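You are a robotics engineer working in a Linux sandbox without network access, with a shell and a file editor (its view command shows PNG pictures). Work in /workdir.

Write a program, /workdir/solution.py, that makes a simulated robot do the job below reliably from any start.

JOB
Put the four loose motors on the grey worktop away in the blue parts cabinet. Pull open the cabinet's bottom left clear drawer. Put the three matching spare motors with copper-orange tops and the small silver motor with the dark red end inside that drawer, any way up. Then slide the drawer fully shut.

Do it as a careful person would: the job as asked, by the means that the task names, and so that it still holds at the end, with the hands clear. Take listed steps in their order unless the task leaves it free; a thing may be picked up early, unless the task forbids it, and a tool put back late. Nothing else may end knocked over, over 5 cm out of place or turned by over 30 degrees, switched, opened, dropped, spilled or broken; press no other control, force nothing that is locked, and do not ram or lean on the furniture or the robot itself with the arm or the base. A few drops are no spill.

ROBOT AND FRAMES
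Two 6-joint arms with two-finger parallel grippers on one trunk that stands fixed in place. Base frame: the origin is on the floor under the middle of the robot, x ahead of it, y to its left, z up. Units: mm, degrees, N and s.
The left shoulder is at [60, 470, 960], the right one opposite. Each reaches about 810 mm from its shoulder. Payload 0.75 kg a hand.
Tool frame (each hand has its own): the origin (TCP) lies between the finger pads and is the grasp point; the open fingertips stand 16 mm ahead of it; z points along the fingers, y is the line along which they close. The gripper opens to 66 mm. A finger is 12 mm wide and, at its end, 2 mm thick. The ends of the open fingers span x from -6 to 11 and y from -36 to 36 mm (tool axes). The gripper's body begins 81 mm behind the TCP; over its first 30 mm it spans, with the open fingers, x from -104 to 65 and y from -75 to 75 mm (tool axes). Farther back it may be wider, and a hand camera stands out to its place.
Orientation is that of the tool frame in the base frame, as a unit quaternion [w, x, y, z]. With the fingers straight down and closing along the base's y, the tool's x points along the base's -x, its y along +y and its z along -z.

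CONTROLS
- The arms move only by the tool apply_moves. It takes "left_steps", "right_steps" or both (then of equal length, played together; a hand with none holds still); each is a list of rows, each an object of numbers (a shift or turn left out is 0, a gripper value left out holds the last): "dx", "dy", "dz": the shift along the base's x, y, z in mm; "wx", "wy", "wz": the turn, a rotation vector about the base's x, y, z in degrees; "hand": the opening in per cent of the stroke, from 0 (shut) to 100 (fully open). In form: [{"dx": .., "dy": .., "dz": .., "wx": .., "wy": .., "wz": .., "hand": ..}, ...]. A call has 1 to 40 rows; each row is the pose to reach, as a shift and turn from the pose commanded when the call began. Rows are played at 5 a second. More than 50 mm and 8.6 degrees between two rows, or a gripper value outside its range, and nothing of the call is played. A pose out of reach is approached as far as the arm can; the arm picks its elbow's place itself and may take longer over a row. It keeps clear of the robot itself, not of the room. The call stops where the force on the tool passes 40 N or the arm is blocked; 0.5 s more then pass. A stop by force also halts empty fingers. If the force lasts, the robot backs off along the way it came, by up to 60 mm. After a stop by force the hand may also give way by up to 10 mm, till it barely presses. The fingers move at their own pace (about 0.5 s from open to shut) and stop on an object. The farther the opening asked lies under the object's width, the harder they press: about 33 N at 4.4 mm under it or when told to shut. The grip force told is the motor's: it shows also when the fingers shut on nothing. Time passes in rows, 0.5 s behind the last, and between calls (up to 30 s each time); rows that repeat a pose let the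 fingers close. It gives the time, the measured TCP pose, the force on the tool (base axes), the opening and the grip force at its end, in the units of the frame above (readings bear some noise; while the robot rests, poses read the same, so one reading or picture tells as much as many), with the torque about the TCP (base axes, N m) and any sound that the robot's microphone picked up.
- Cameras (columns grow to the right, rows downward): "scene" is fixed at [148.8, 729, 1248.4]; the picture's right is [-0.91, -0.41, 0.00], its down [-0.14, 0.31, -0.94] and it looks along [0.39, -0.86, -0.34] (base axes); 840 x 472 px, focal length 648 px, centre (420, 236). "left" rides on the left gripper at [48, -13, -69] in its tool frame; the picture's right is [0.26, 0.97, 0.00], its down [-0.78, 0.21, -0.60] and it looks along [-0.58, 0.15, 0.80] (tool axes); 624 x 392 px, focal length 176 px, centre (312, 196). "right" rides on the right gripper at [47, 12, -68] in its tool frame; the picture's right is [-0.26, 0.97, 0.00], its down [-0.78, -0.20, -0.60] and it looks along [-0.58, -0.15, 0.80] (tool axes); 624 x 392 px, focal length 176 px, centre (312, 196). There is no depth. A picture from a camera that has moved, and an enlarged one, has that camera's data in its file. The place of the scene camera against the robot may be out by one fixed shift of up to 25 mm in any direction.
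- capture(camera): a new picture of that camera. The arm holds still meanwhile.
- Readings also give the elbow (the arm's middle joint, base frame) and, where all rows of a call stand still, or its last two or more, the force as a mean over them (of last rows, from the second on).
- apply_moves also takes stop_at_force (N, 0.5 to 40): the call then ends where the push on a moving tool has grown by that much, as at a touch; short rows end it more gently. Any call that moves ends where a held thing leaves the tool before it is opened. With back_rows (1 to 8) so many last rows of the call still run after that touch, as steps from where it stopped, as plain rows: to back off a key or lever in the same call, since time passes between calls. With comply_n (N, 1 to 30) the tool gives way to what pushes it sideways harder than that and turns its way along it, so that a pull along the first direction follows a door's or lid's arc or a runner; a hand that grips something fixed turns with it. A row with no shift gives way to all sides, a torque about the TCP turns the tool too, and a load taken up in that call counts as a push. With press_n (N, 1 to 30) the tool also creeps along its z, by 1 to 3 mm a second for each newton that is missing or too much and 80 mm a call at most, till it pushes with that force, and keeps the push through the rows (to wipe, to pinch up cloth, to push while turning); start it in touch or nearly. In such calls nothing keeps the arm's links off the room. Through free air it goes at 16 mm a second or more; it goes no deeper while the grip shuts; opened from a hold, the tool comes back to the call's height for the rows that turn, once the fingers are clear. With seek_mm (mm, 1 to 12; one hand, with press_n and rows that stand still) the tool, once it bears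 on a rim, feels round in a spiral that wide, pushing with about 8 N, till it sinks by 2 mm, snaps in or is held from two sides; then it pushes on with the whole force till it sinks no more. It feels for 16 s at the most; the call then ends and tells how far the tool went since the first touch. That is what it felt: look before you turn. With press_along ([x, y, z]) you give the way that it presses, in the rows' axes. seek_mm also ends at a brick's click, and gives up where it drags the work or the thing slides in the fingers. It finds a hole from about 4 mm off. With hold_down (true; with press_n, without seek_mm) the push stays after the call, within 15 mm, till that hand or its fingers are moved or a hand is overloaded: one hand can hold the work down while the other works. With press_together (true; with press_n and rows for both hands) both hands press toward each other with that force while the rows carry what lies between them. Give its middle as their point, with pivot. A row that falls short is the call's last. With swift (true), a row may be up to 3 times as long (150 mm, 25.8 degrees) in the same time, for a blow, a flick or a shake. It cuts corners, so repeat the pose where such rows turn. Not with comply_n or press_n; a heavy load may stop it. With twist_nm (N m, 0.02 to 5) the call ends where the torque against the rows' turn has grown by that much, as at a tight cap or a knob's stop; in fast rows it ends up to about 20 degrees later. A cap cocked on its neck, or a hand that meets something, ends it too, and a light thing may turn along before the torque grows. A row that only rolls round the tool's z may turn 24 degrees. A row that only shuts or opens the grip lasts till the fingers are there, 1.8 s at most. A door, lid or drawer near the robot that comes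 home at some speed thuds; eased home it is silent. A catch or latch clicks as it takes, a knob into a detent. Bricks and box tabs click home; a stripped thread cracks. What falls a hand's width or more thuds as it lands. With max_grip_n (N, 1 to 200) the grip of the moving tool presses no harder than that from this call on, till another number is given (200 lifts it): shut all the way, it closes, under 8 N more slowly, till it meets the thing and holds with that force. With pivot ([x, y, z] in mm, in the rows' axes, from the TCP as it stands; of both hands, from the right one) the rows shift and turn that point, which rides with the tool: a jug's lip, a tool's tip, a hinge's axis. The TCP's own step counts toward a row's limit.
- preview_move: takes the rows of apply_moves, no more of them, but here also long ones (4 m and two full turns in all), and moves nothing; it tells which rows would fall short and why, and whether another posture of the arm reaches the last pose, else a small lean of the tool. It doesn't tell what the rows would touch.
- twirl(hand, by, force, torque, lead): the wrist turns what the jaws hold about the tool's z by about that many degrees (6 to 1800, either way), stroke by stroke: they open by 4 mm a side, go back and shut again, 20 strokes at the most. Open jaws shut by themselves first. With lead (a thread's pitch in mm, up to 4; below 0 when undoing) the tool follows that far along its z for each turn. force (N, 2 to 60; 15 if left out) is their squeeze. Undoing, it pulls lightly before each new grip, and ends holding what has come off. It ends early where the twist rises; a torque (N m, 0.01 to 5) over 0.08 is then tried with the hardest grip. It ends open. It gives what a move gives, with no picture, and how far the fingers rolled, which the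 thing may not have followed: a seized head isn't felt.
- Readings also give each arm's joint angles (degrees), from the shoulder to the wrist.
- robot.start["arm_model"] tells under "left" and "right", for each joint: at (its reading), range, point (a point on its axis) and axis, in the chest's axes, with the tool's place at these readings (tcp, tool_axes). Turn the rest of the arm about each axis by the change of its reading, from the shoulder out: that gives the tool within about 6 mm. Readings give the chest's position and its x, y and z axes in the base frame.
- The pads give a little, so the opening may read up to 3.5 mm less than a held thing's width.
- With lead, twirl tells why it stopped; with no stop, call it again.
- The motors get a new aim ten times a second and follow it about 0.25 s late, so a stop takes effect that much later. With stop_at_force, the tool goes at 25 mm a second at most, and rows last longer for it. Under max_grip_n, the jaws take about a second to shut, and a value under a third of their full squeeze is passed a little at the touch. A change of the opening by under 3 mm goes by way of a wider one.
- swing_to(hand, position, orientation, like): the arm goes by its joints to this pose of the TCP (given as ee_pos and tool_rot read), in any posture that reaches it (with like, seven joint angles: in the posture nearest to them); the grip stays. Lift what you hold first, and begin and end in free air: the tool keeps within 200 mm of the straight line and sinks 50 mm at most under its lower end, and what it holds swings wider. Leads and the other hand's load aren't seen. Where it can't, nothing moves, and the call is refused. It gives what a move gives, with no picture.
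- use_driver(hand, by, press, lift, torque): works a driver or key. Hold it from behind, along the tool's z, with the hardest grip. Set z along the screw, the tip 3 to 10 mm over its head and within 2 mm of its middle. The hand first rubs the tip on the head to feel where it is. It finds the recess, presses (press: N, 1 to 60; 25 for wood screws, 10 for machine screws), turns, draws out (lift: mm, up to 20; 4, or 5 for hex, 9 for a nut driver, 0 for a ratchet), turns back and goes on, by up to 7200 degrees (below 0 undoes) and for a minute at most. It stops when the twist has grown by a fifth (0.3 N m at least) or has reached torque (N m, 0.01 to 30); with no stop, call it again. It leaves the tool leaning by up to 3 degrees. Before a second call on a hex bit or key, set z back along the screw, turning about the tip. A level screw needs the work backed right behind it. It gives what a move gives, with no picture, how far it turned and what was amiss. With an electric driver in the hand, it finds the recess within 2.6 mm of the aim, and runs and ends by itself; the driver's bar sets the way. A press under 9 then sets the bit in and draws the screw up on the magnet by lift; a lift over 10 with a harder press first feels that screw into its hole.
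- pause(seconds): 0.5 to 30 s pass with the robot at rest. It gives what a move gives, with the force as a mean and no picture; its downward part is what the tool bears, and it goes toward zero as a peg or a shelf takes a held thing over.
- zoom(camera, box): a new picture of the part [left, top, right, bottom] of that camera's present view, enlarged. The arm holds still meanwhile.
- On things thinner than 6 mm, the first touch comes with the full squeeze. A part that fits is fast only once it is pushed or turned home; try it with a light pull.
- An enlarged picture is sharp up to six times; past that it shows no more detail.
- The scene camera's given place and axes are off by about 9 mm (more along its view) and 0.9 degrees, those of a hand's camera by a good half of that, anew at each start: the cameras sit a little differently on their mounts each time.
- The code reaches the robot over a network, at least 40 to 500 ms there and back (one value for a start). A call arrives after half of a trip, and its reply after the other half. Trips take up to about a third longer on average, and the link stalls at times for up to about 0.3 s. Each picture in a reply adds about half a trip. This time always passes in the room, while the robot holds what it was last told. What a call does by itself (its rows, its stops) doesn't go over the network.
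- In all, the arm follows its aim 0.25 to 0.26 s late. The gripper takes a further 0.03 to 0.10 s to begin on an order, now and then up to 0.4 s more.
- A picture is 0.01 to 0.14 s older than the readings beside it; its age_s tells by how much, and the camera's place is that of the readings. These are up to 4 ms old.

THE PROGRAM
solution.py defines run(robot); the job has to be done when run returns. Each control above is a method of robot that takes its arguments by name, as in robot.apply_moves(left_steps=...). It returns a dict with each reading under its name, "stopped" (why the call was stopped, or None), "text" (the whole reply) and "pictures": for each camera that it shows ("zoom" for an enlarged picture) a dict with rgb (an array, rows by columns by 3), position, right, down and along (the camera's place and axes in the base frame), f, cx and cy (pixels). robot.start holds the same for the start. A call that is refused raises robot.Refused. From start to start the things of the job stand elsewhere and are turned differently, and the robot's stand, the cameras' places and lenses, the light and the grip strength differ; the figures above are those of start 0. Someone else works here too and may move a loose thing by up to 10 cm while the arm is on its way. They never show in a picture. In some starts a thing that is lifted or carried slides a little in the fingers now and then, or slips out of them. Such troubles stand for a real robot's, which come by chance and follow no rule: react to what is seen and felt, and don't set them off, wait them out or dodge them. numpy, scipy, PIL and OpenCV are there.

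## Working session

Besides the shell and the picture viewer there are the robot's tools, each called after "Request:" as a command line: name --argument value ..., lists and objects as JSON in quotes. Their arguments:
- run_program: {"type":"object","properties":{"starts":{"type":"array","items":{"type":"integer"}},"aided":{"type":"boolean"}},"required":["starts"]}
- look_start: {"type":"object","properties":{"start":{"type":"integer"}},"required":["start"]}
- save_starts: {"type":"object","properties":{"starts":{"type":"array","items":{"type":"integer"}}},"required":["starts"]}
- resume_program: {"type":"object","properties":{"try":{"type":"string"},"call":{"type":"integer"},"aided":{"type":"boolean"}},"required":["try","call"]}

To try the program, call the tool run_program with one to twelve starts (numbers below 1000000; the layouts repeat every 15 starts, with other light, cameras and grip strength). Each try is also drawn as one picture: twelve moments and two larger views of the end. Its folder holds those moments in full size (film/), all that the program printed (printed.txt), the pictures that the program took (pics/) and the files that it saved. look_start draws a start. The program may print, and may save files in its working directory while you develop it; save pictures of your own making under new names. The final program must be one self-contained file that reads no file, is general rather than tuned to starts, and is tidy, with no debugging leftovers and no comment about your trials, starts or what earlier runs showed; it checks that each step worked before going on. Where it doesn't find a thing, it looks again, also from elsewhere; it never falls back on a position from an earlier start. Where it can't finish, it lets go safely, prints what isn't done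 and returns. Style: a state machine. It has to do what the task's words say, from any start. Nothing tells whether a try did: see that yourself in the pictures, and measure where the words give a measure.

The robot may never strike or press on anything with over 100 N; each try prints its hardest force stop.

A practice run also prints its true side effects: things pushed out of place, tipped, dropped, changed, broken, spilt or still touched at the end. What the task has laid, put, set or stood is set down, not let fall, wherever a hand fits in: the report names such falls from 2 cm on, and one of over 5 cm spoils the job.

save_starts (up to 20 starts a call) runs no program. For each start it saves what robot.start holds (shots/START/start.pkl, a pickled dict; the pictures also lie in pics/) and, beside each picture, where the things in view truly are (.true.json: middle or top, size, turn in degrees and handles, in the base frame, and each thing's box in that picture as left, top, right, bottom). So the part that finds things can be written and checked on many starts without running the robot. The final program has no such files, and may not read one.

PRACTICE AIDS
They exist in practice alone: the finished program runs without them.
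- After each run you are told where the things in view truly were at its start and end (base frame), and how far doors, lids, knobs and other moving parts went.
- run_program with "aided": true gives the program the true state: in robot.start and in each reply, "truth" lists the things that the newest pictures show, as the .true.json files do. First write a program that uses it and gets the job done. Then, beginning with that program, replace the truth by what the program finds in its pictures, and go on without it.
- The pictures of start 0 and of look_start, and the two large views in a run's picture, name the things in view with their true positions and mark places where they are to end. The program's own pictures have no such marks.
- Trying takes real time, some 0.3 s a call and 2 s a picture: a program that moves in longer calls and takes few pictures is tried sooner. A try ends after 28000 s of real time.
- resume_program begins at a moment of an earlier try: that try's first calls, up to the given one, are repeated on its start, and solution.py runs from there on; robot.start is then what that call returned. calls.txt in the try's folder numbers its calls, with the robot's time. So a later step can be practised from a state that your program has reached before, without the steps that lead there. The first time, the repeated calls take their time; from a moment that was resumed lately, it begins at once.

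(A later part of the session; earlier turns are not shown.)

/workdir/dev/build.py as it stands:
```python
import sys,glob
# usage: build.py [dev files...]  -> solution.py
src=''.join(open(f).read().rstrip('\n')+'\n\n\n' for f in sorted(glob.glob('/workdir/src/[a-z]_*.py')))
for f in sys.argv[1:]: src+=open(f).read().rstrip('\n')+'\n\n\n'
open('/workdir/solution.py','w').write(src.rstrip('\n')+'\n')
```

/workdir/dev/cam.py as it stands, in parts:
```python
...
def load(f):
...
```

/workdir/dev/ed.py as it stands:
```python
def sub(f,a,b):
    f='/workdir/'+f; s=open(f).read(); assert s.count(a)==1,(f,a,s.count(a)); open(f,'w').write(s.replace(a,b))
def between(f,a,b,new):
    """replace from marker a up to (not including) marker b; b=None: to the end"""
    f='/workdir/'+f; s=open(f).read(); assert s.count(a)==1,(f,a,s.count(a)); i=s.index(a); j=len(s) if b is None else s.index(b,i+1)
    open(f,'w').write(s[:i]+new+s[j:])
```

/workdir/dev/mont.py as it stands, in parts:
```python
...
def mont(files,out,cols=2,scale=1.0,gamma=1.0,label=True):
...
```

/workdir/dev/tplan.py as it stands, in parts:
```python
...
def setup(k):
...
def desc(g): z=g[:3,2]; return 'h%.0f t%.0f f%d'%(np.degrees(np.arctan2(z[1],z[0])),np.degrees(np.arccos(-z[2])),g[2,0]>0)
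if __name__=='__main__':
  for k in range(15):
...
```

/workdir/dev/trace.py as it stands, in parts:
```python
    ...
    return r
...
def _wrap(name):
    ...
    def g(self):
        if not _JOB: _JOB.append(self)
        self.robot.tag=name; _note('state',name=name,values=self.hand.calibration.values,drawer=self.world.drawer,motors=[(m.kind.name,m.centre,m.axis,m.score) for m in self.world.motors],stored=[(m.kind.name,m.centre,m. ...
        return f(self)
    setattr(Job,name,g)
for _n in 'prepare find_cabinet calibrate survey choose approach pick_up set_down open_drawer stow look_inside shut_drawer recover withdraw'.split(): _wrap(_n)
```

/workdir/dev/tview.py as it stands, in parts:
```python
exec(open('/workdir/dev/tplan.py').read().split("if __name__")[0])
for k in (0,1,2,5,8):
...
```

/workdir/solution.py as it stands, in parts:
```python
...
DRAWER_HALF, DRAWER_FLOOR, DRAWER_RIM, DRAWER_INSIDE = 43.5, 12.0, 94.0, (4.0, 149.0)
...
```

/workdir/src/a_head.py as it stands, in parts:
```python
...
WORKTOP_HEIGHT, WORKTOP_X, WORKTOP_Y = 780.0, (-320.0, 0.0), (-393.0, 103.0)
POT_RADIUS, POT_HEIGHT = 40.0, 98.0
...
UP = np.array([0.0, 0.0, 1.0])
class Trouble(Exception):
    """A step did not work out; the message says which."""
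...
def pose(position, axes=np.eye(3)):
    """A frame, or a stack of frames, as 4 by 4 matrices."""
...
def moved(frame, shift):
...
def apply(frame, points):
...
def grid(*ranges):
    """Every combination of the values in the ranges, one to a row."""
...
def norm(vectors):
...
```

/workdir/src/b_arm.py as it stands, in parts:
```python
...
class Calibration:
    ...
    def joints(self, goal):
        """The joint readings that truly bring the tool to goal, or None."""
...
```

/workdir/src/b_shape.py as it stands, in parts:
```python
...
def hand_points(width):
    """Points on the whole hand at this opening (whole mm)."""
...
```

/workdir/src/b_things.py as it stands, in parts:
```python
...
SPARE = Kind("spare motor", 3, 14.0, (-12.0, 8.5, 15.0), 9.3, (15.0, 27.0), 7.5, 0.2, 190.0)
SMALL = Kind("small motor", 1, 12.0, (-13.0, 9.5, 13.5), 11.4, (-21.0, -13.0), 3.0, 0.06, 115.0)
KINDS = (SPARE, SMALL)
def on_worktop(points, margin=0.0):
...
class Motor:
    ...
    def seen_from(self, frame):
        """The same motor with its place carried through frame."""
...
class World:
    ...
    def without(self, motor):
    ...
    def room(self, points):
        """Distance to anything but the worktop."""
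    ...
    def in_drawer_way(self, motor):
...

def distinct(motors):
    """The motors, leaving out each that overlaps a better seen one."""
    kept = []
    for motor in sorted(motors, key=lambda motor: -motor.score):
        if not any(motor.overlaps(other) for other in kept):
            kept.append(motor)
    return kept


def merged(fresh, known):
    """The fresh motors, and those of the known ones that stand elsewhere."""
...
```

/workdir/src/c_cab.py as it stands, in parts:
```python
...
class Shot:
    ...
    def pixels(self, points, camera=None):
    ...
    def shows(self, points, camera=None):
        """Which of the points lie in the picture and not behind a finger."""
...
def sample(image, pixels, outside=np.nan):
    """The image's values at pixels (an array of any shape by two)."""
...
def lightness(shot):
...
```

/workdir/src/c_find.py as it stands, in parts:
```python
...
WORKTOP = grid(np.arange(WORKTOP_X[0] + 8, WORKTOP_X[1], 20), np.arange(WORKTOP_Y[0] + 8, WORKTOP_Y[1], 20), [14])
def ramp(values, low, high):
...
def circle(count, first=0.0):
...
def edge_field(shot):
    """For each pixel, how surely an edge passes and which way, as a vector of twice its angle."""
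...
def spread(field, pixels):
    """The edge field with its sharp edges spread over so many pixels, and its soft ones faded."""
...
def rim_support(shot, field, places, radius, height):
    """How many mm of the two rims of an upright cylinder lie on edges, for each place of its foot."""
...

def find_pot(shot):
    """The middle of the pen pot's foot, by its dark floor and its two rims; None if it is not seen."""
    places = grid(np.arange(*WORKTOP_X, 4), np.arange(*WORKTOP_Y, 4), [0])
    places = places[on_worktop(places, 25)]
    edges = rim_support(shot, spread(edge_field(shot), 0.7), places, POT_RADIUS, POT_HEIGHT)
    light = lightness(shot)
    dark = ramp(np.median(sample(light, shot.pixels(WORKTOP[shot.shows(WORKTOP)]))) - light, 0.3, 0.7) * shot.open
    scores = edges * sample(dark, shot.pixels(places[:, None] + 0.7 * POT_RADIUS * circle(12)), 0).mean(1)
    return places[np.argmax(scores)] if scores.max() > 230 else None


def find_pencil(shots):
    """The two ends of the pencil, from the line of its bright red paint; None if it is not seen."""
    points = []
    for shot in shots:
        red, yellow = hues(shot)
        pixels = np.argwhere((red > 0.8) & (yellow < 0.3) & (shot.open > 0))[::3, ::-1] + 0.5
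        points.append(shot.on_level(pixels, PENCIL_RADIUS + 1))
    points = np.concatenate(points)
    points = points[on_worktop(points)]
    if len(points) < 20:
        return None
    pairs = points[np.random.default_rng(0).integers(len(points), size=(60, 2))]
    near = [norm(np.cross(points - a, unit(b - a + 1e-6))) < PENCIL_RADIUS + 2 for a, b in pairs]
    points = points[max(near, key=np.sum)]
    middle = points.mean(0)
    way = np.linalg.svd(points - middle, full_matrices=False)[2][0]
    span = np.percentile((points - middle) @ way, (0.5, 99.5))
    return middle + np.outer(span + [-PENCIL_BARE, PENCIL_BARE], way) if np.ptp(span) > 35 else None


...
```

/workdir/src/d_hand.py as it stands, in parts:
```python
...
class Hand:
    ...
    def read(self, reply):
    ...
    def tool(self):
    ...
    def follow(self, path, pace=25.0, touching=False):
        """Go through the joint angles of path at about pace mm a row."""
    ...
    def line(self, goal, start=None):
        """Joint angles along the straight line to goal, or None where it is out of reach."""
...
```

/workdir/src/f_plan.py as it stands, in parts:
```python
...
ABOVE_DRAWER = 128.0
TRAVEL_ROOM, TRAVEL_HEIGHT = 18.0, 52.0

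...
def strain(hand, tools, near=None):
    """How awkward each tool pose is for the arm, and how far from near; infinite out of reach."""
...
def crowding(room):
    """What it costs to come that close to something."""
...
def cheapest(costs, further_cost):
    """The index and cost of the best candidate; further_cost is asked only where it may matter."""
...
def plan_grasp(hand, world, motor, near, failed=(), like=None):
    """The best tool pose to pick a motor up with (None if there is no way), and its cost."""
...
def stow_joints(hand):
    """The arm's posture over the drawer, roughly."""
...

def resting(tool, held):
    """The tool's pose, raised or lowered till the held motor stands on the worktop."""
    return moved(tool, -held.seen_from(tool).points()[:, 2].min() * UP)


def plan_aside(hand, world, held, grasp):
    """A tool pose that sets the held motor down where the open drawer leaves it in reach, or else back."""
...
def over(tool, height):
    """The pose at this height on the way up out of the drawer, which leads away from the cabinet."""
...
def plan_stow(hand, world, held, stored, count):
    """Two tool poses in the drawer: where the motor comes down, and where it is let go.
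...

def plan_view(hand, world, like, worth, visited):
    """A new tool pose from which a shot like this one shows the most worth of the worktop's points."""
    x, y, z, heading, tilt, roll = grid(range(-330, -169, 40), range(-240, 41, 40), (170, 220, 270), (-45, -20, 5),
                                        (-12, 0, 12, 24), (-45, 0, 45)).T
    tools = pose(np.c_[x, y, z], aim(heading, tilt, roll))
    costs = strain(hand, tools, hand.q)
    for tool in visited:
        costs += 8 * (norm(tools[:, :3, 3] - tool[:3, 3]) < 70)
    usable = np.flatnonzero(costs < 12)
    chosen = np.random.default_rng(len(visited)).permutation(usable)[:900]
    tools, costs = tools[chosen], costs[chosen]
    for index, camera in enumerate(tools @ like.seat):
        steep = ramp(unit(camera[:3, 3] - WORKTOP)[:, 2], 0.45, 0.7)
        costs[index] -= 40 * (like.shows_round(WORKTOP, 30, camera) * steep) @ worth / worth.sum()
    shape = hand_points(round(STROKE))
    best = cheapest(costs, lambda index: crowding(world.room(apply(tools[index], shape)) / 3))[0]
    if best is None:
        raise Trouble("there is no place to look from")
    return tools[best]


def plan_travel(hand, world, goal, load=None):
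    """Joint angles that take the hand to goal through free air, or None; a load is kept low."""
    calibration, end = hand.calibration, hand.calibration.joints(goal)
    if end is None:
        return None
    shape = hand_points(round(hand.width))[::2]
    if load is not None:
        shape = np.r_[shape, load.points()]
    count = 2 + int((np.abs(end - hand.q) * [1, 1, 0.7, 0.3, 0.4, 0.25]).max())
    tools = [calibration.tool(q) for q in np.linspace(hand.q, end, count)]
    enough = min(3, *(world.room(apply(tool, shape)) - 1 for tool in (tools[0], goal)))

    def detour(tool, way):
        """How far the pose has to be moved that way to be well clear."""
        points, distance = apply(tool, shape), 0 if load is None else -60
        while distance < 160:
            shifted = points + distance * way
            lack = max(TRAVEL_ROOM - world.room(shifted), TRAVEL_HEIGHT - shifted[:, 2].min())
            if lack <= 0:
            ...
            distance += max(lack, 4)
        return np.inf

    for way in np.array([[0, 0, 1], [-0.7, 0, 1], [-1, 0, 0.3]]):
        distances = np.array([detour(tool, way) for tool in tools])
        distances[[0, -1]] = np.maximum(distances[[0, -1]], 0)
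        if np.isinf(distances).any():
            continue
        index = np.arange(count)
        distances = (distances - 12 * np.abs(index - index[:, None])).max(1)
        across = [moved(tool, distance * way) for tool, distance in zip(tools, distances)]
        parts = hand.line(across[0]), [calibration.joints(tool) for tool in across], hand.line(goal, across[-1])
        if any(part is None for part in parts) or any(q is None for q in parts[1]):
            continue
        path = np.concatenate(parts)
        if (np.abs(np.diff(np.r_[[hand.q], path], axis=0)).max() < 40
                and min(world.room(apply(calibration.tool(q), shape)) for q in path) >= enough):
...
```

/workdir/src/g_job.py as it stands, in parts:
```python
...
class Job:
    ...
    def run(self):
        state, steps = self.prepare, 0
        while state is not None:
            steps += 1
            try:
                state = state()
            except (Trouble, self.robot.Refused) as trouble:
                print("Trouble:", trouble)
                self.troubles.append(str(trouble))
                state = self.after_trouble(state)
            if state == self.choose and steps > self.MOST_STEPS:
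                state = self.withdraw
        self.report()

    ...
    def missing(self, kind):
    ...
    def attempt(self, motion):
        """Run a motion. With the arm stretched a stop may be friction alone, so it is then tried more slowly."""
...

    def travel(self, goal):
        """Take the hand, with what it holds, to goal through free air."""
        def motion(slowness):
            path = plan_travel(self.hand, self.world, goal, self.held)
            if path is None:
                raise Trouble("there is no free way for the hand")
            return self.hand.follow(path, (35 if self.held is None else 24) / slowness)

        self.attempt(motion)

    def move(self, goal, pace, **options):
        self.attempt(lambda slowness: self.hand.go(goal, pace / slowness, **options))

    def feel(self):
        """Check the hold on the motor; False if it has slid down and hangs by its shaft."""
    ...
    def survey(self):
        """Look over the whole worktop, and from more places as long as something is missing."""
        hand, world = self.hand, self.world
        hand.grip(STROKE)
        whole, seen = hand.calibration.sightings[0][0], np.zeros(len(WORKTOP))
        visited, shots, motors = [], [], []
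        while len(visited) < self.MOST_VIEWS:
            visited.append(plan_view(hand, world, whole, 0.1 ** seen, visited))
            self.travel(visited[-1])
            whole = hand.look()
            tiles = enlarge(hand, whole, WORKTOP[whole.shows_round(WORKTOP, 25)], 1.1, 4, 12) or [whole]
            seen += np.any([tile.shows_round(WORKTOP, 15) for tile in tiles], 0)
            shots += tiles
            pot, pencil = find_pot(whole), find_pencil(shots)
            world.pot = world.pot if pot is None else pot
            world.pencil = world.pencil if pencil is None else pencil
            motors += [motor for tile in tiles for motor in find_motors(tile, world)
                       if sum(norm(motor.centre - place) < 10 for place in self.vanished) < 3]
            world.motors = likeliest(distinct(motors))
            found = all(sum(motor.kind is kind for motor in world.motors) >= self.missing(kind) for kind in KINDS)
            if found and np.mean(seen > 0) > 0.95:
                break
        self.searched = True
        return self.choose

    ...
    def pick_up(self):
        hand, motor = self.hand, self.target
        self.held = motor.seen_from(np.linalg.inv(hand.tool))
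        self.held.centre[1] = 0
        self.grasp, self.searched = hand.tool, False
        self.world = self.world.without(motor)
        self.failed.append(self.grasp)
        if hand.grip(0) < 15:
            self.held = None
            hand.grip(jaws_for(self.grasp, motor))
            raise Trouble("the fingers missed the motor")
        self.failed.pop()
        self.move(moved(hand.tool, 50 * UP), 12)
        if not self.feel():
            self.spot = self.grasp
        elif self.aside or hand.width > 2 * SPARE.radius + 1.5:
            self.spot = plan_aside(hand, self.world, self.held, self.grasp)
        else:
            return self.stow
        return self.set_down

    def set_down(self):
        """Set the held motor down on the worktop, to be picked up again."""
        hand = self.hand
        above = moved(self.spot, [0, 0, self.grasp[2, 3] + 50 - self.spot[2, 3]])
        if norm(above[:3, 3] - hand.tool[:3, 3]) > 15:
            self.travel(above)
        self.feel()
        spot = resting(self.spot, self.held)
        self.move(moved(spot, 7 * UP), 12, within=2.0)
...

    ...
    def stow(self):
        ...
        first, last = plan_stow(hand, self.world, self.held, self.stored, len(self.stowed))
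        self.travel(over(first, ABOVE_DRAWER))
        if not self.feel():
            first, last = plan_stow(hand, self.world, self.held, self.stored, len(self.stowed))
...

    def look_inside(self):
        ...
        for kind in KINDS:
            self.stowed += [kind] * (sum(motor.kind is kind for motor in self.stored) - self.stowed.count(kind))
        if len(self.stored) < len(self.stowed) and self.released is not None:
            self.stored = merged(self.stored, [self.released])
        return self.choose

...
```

View /workdir/dev/m.png

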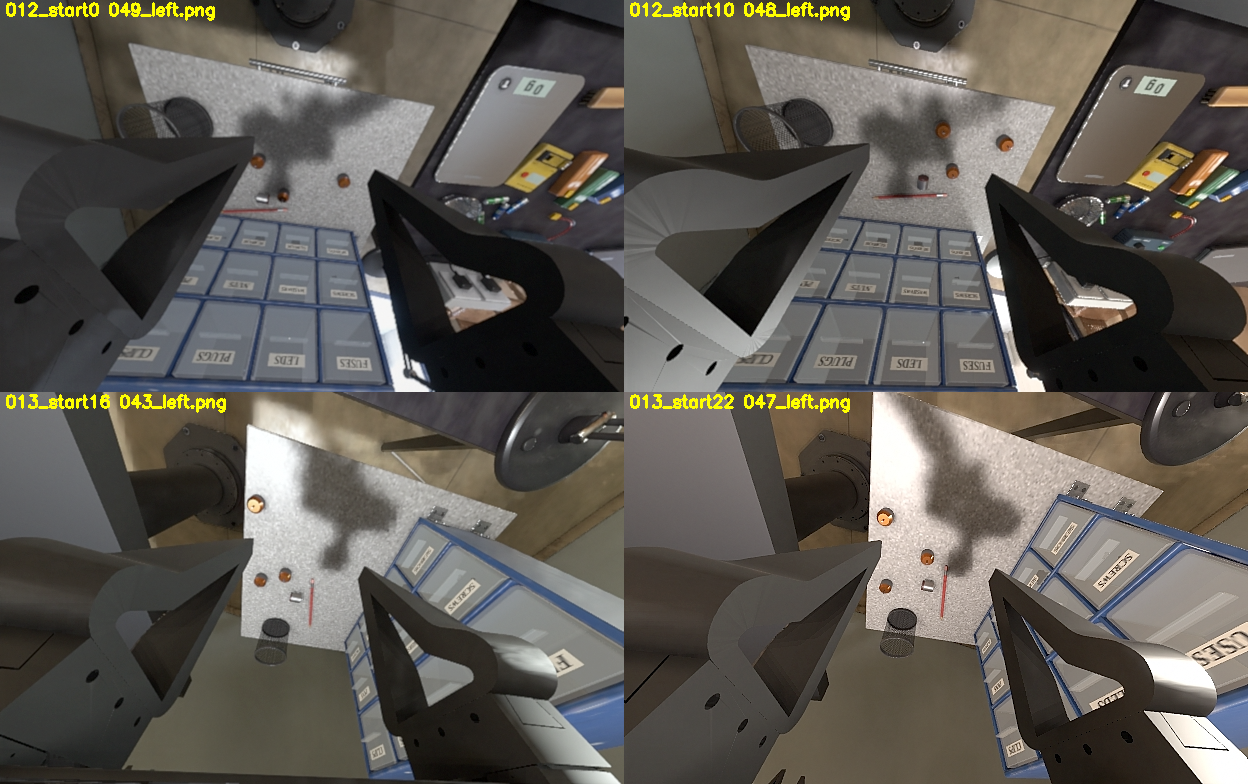

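```bash
cd /workdir; python3 - <<'EOF'
import sys; sys.path.insert(0,'dev')
from ed import *
between('src/c_find.py','def find_pot(shot):','def find_pencil','''def find_pot(shots):
    """The middle of the pen pot's foot, by its dark floor and its two rims; None if it is not seen."""
    places = grid(np.arange(*WORKTOP_X, 4), np.arange(*WORKTOP_Y, 4), [0])
    places, scores = places[on_worktop(places, 25)], 0
    for shot in shots:
        edges = rim_support(shot, spread(edge_field(shot), 0.7), places, POT_RADIUS, POT_HEIGHT)
        light = lightness(shot)
        grey = np.median(sample(light, shot.pixels(WORKTOP[shot.shows(WORKTOP)])))
        floors = shot.pixels(places[:, None] + 0.7 * POT_RADIUS * circle(12))
        scores = np.maximum(scores, edges * sample(ramp(grey - light, 0.3, 0.7) * shot.open, floors, 0).mean(1))
    return places[np.argmax(scores)] if scores.max() > 105 else None


''')
sub('src/g_job.py','visited, shots, motors = [], [], []','visited, wholes, shots, motors = [], [], [], []')
sub('src/g_job.py','''            shots += tiles
            pot, pencil = find_pot(whole), find_pencil(shots)''','''            wholes, shots = wholes + [whole], shots + tiles
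            pot, pencil = find_pot(wholes), find_pencil(shots)''')
sub('src/b_things.py','3.0, 0.06, 115.0)','3.0, 0.06, 105.0)')
EOF
cat > dev/t28.py <<'EOF'
exec(open('/workdir/dev/tplan.py').read().split("if __name__")[0])
import time
ims=[]
def px(p): return np.int32(np.c_[(103-np.atleast_2d(p)[:,1])*0.6+6,(20-np.atleast_2d(p)[:,0])*0.6+6])
for k in range(15):
    H,W=setup(k); W.drawer=124.5; im=np.full((220,312,3),255,np.uint8); t0=time.time()
    cv2.rectangle(im,tuple(px([0,103])[0]),tuple(px([-320,-393])[0]),(0,0,0)); cv2.rectangle(im,tuple(px([0,43])[0]),tuple(px([-125,-43])[0]),(255,0,0))
    cv2.line(im,tuple(px(W.pencil[0])[0]),tuple(px(W.pencil[1])[0]),(0,0,255),3); cv2.circle(im,tuple(px(W.pot)[0]),24,(0,0,0))
    for m in W.motors:
        cv2.circle(im,tuple(px(m.centre)[0]),8,(0,128,255) if m.kind is SPARE else (128,128,128),2)
        g,c=plan_grasp(H,W,m,stow_joints(H))
        if g is None or W.in_drawer_way(m): continue
        held=m.seen_from(np.linalg.inv(g)); H.width=2*m.kind.radius-0.5; W2=W.without(m)
        if 'plan_lift' in globals(): lift=plan_lift(H,W2,held,g)
        else: lift=[moved(g,50*UP)]
        H.q=H.calibration.joints(lift[-1]); first,last=plan_stow(H,W2,held,(),0)
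        path=(plan_carry if 'plan_carry' in globals() else plan_travel)(H,W2,over(first,ABOVE_DRAWER),held)
        if path is None: print(k,'no path'); continue
        P=np.array([m.centre]+[apply(t,held.centre) for t in lift]+[apply(H.calibration.tool(q),held.centre) for q in path])
        for a,b in zip(P,P[1:]):
            u=np.clip((b[2]-12)/120,0,1); cv2.line(im,tuple(px(a)[0]),tuple(px(b)[0]),(int(255*u),int(200*(1-u)),int(200*u)),2)
    cv2.putText(im,'%d %.1fs'%(k,time.time()-t0),(230,30),0,0.5,(0,0,0),1); ims.append(im)
mont(ims,'/workdir/dev/m.png',4,1,1)
EOF
python3 dev/t28.py
```

```text
Traceback (most recent call last):
  File "/workdir/dev/t28.py", line 8, in <module>
    cv2.line(im,tuple(px(W.pencil[0])[0]),tuple(px(W.pencil[1])[0]),(0,0,255),3); cv2.circle(im,tuple(px(W.pot)[0]),24,(0,0,0))
                         ~~~~~~~~^^^
TypeError: 'NoneType' object is not subscriptable
```

View /workdir/dev/m.png

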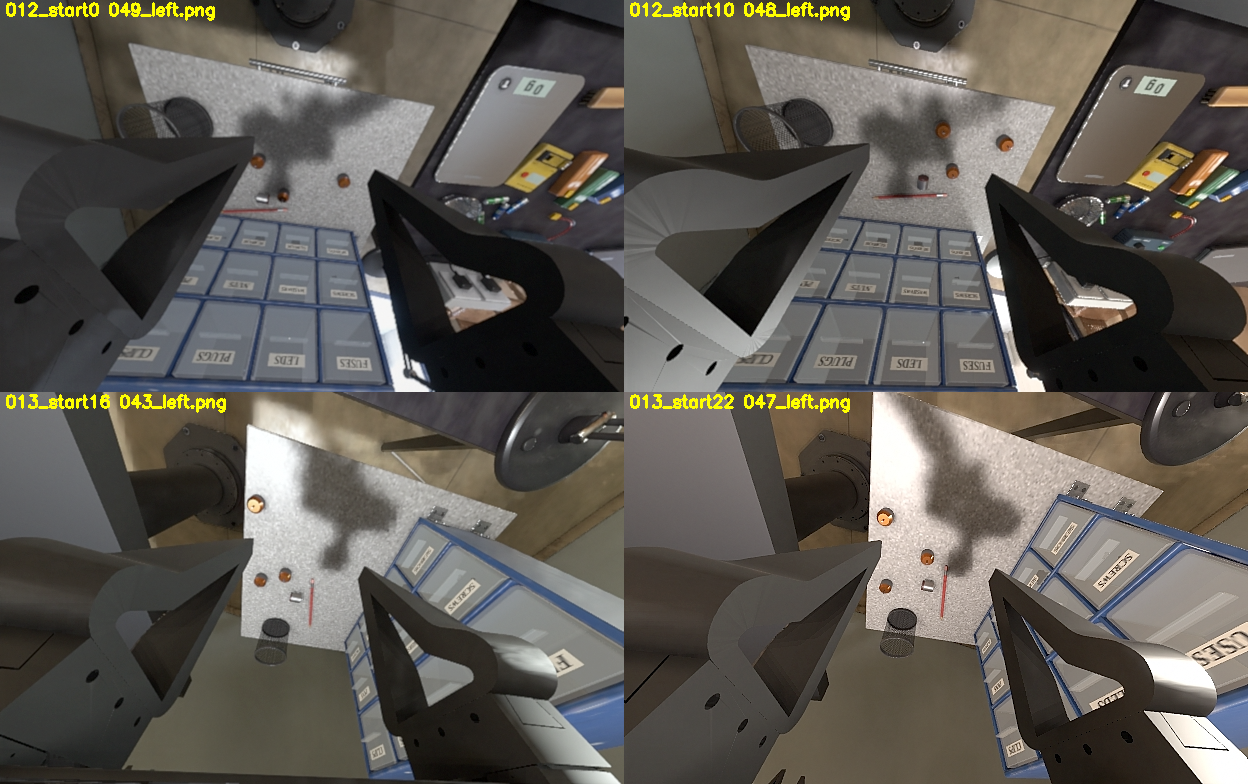

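```bash
cd /workdir; python3 - <<'EOF'
exec(open('/workdir/dev/tplan.py').read().split("if __name__")[0])
for k in range(15):
    H,W=setup(k); print(k,None if W.pencil is None else W.pencil[:,:2].ravel().round(),W.pot,len(W.motors))
EOF
sed -i 's/H,W=setup(k); W.drawer=124.5; im/H,W=setup(k); W.pencil=W.pencil if W.pencil is not None else P0; P0=W.pencil; W.pot=np.array([-220.,-325,0]); W.drawer=124.5; im/' dev/t28.py; python3 dev/t28.py
```

```text
0 [ -46. -131.  -10. -299.] [-220. -325.    0.] 4
1 [-160. -131. -124. -299.] [-220. -325.    0.] 4
2 None [-220. -325.    0.] 4
3 [-108.  -87.  -72. -255.] [-220. -325.    0.] 4
4 [-108.  -54.  -72. -222.] [-220. -326.    0.] 4
5 [-108.   -8.  -72. -176.] None 4
6 [-108.  -38.  -72. -206.] [-220. -325.    0.] 4
7 [-150. -131. -114. -299.] [-220. -325.    0.] 4
8 [-155. -132. -119. -300.] [-220. -326.    0.] 4
9 [-108.  -22.  -72. -190.] [-220. -326.    0.] 4
10 [-108.  -49.  -72. -217.] [-220. -325.    0.] 4
11 [-108.  -33.  -72. -201.] [-220. -325.    0.] 4
12 [-108.  -89.  -72. -257.] [-220. -325.    0.] 4
13 [-108.  -78.  -72. -246.] [-220. -325.    0.] 4
14 [-162. -132. -126. -300.] [-220. -326.    0.] 4
```

View /workdir/dev/m.png

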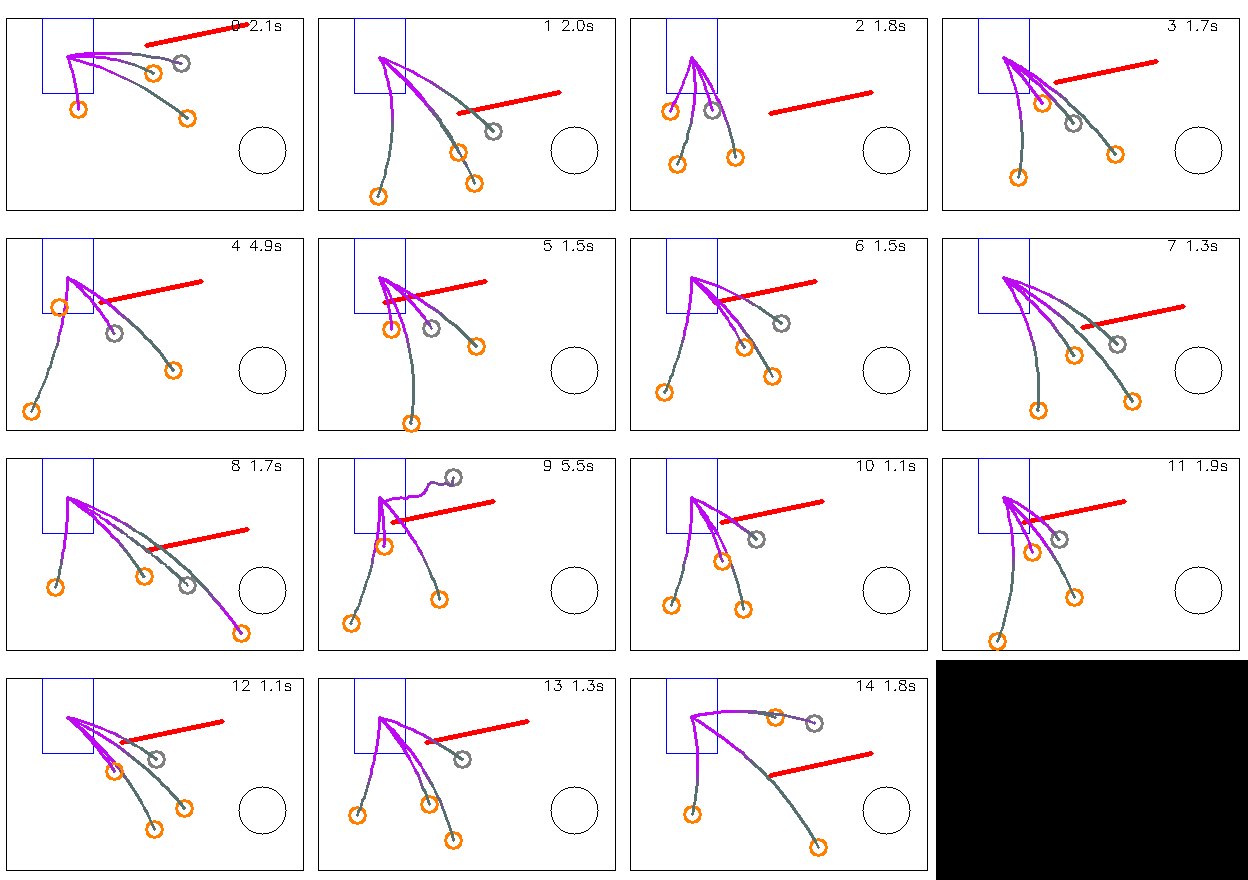

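```bash
cd /workdir; cat > dev/slips.py <<'EOF'
import sys,pickle,numpy as np,os
np.set_printoptions(precision=0,suppress=True,linewidth=200)
for d in sys.argv[1:]:
    if not os.path.exists(d+'/notes.pkl'): continue
    L=pickle.load(open(d+'/log.pkl','rb')); N=pickle.load(open(d+'/notes.pkl','rb'))
    o=np.array({1:[690,155,780],2:[640,105,780],5:[640,256,780],8:[690,256,780]}.get(int(d.split('start')[1].strip('/'))%15,[640,205,780]))
    prev=None; holds=0
    for i,(n,k,r) in enumerate(L):
        if 'left_width' not in r: continue
        if prev is not None and k.get('tag') in('pick_up','stow','set_down') and n=='apply_moves' and k['left_steps'][-1]['hand']==0 and 15<prev['left_width']<33 and prev['left_grip_force']>10 and abs(r['left_width']-prev['left_width'])>1.5:
            before=[v for j,kk,v in N if kk=='state' and j<i and v['name']=='stow' or kk=='state' and j<i and v['name']=='pick_up'][-1]
            after=[v for j,kk,v in N if kk=='state' and j>i and v['name']=='choose'][:1]
            new=[(m[0][:2],m[1],round(m[2][2])) for a in after for m in a['motors']+a['stored'] if min([np.linalg.norm(m[1]-b[1]) for b in before['motors']+before['stored']]+[99])>12]
            print(d[5:],i,k['tag'],'w %.1f->%.1f'%(prev['left_width'],r['left_width']),np.array(prev['left_ee_pos'])-o,'->',np.array(r['left_ee_pos'])-o,'dt %.1f'%(r['clock']-prev['clock']),(r['stopped'] or '')[:20],new)
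        prev=r
EOF
python3 dev/slips.py runs/009* runs/01*
```

```text
010_start9 69 pick_up w 26.3->1.9 [-156.  -10.   22.] -> [-155.   -9.   69.] dt 2.0  []
010_start9 165 stow w 21.4->0.0 [-178. -188.   67.] -> [-161. -158.  133.] dt 2.2 stopped in row 7 (le []
010_start9 259 pick_up w 26.6->2.2 [-167.  -10.   22.] -> [-166.  -10.   72.] dt 2.1  []
011_start4 102 pick_up w 25.7->2.4 [-226. -180.   20.] -> [-225. -180.   71.] dt 2.3  []
011_start4 137 pick_up w 26.6->0.0 [-222.  -10.   21.] -> [-219.  -10.   72.] dt 2.6 stopped in row 7 (le []
013_start16 143 stow w 21.2->0.1 [-194. -191.   76.] -> [-116.  -95.  111.] dt 4.3 stopped in row 8 (le []
013_start16 186 stow w 21.4->0.1 [-211. -145.   80.] -> [-144.  -84.   98.] dt 7.7 stopped in row 23 (l []
013_start20 118 pick_up w 26.3->0.0 [-312.  -49.   21.] -> [-312.  -48.   70.] dt 2.1  []
013_start22 139 pick_up w 22.4->0.1 [-182. -188.   20.] -> [-182. -188.   70.] dt 2.1  []
```

```bash
cd /workdir; sed -i "s/if kk=='state' and j>i and v\['name'\]=='choose'\]\[:1\]/if kk=='state' and j>i and v['name']=='approach'][:1]/" dev/slips.py; python3 dev/slips.py runs/009* runs/01*; grep -h -i -A3 "side effect" runs/01[013]*/printed.txt | head; ls runs/013_start16
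```

```text
010_start9 69 pick_up w 26.3->1.9 [-156.  -10.   22.] -> [-155.   -9.   69.] dt 2.0  []
010_start9 165 stow w 21.4->0.0 [-178. -188.   67.] -> [-161. -158.  133.] dt 2.2 stopped in row 7 (le [('sm', array([-231., -195.,   11.]), 0)]
010_start9 259 pick_up w 26.6->2.2 [-167.  -10.   22.] -> [-166.  -10.   72.] dt 2.1  [('sp', array([-158.,  -38.,   13.]), 0)]
011_start4 102 pick_up w 25.7->2.4 [-226. -180.   20.] -> [-225. -180.   71.] dt 2.3  []
011_start4 137 pick_up w 26.6->0.0 [-222.  -10.   21.] -> [-219.  -10.   72.] dt 2.6 stopped in row 7 (le []
013_start16 143 stow w 21.2->0.1 [-194. -191.   76.] -> [-116.  -95.  111.] dt 4.3 stopped in row 8 (le [('sm', array([-208., -143.,   12.]), 0)]
013_start16 186 stow w 21.4->0.1 [-211. -145.   80.] -> [-144.  -84.   98.] dt 7.7 stopped in row 23 (l [('sm', array([-141.,  -18.,   12.]), 0)]
013_start20 118 pick_up w 26.3->0.0 [-312.  -49.   21.] -> [-312.  -48.   70.] dt 2.1  []
013_start22 139 pick_up w 22.4->0.1 [-182. -188.   20.] -> [-182. -188.   70.] dt 2.1  [('sm', array([-206., -202.,   14.]), -1)]
calls.txt
film
film.png
log.pkl
notes.pkl
pics
printed.txt
solution.py
```

```bash
cd /workdir; python3 - <<'EOF'
import sys; sys.path.insert(0,'dev')
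from ed import *
sub('src/f_plan.py','TRAVEL_ROOM, TRAVEL_HEIGHT = 18.0, 52.0','TRAVEL_ROOM, TRAVEL_HEIGHT = 18.0, 48.0\nEDGE_ROOM = 80.0  # how far from the worktop\'s edges a motor is to be carried')
sub('src/f_plan.py','''def resting(tool, held):''','''def plan_lift(hand, world, held):
    """Tool poses that lift a motor; one that stands near the worktop's edge is first brought in from it."""
    tool, steps = hand.tool, range(-75, 76, 15)
    shifts = grid(steps, steps, [0])
    x, y, _ = (apply(tool, held.centre) + shifts).T
    to_edge = np.min([x - WORKTOP_X[0], y - WORKTOP_Y[0], WORKTOP_Y[1] - y], 0)
    costs = np.clip(EDGE_ROOM - to_edge, 0, None) / 5 + norm(shifts) / 25 + strain(hand, moved(tool, shifts))
    points = apply(tool, np.r_[hand_points(round(hand.width))[::2], held.points()])
    low, high = 12 * UP, TRAVEL_HEIGHT * UP

    def further_cost(index):
        way = [*np.linspace(low, low + shifts[index], 7), *np.linspace(low, high, 3) + shifts[index]]
        return crowding(min(world.room(points + shift) for shift in way)) if shifts[index].any() else 0

    best = cheapest(costs, further_cost)[0]
    if best is None or not shifts[best].any():
        return [moved(tool, high)]
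    return [moved(tool, shift) for shift in (low, low + shifts[best], high + shifts[best])]


def resting(tool, held):''')
between('src/f_plan.py','def plan_travel(','    enough = min','''def plan_travel(hand, world, goal, load=None, via=()):
    """Joint angles that take the hand to goal through free air, or None; a load is kept low."""
    calibration, route = hand.calibration, [hand.q]
    for end in map(calibration.joints, (*via, goal)):
        if end is None:
            return None
        count = 2 + int((np.abs(end - route[-1]) * [1, 1, 0.7, 0.3, 0.4, 0.25]).max())
        route += list(np.linspace(route[-1], end, count)[1:])
    tools = [calibration.tool(q) for q in route]
    shape = hand_points(round(hand.width))[::2]
    if load is not None:
        shape = np.r_[shape, load.points()]
''')
sub('src/f_plan.py','index = np.arange(count)','index = np.arange(len(tools))')
sub('src/f_plan.py','''def plan_view(''','''def way_in(world, tool, goal):
    """Poses to pass on the way to goal over the drawer: from the front, a motor need not cross what lies beside it."""
    x, _, z = tool[:3, 3]
    return [pose([np.clip(x, -215, -160), 0, z], goal[:3, :3])] if x < -world.drawer else []


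def plan_view(''')
between('src/g_job.py','    def travel(self, goal):','    def move(self','''    def travel(self, goal, via=()):
        """Take the hand, with what it holds, to goal through free air, by way of other poses if it can."""
        def motion(slowness):
            for stations in (via, ()) if via and slowness == 1 else ((),):
                path = plan_travel(self.hand, self.world, goal, self.held, stations)
                if path is not None:
                    return self.hand.follow(path, (35 if self.held is None else 20) / slowness)
            raise Trouble("there is no free way for the hand")

        self.attempt(motion)

''')
sub('src/g_job.py','''        self.move(moved(hand.tool, 50 * UP), 12)
        if not self.feel():
            self.spot = self.grasp
        elif self.aside or hand.width > 2 * SPARE.radius + 1.5:
            self.spot = plan_aside(hand, self.world, self.held, self.grasp)
        else:
            return self.stow
        return self.set_down
''','''        for tool in plan_lift(hand, self.world, self.held):
            self.move(tool, 12)
            if not self.feel():
                self.spot = hand.tool
                return self.set_down
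        if self.aside or hand.width > 2 * SPARE.radius + 1.5:
            self.spot = plan_aside(hand, self.world, self.held, self.grasp)
            return self.set_down
        return self.stow
''')
sub('src/g_job.py','self.grasp[2, 3] + 50 - self.spot[2, 3]','self.grasp[2, 3] + TRAVEL_HEIGHT - self.spot[2, 3]')
sub('src/g_job.py','''        self.travel(over(first, ABOVE_DRAWER))
        if not self.feel():''','''        self.travel(over(first, ABOVE_DRAWER), way_in(self.world, hand.tool, first))
        if not self.feel():''')
sub('dev/t28.py',"lift=plan_lift(H,W2,held,g)","H.q=H.calibration.joints(g); lift=plan_lift(H,W2,held)")
sub('dev/t28.py',"path=(plan_carry if 'plan_carry' in globals() else plan_travel)(H,W2,over(first,ABOVE_DRAWER),held)","path=plan_travel(H,W2,over(first,ABOVE_DRAWER),held,way_in(W2,H.tool,first))")
EOF
python3 dev/t28.py
```

```text
(no output)
```

View /workdir/dev/m.png

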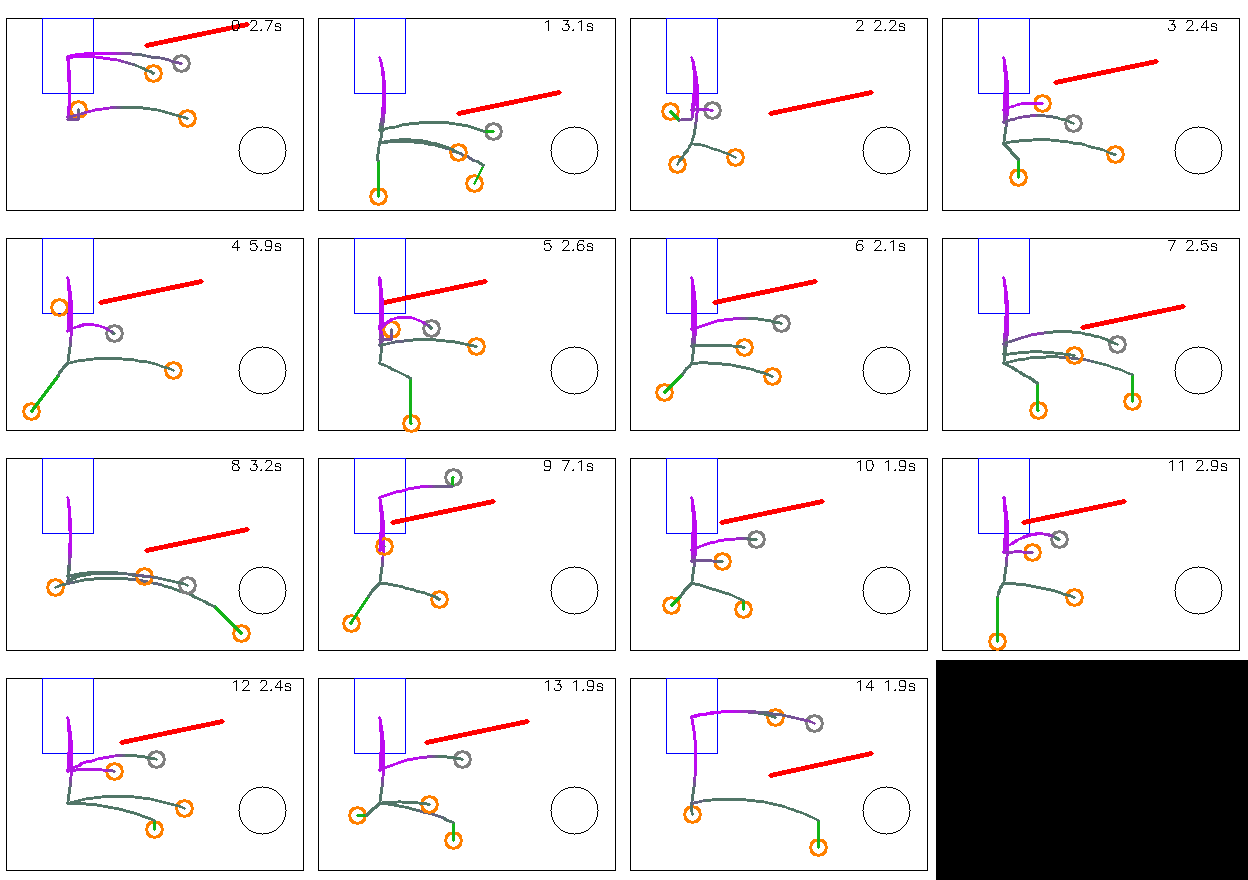

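```bash
cd /workdir; python3 - <<'EOF'
import sys; sys.path.insert(0,'dev')
from ed import *
sub('src/f_plan.py','norm(shifts) / 25 + strain(hand, moved(tool, shifts))','norm(shifts) / 25 + strain(hand, moved(tool, shifts)) / 10')
between('src/f_plan.py','def way_in(','def plan_view','''def way_in(world, tool, goal):
    """Poses to pass on the way to goal over the drawer; from its front, a motor need not cross what lies beside it."""
    x, y, z = tool[:3, 3]
    if x > -world.drawer or abs(y) < DRAWER_HALF:
        return []
    return [pose([np.clip(x, -world.drawer - 90, -world.drawer - 65), 0, z], goal[:3, :3])]


''')
sub('src/g_job.py','''        if len(self.stored) < len(self.stowed) and self.released is not None:
            self.stored = merged(self.stored, [self.released])
''','''        last, self.released = self.released, None
        if last is not None and number(self.stored, last.kind) < self.stowed.count(last.kind):
            self.stored = merged(self.stored, [last])
''')
sub('src/g_job.py','(sum(motor.kind is kind for motor in self.stored) - self.stowed.count(kind))','(number(self.stored, kind) - self.stowed.count(kind))')
sub('src/g_job.py','all(sum(motor.kind is kind for motor in world.motors) >= self.missing(kind) for kind in KINDS)','all(number(world.motors, kind) >= self.missing(kind) for kind in KINDS)')
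sub('src/b_things.py','''def distinct(motors):''','''def number(motors, kind):
    return sum(motor.kind is kind for motor in motors)


def distinct(motors):''')
sub('src/g_job.py','''            except (Trouble, self.robot.Refused) as trouble:
                print("Trouble:", trouble)''','''            except Exception as trouble:  # whatever went wrong, the hand must not be left in mid-step
                print(f"Trouble in {state.__name__}: {trouble}")''')
sub('dev/trace.py','''        return f(self)
''','''        try: return f(self)
        except Trouble: raise
        except Exception: print(_tb.format_exc()[-700:]); raise
    g.__name__=name
''')
EOF
python3 dev/build.py dev/trace.py dev/wrap.py; python3 dev/t28.py; python3 -c "import ast;ast.parse(open('solution.py').read())"
```

```text
(no output)
```

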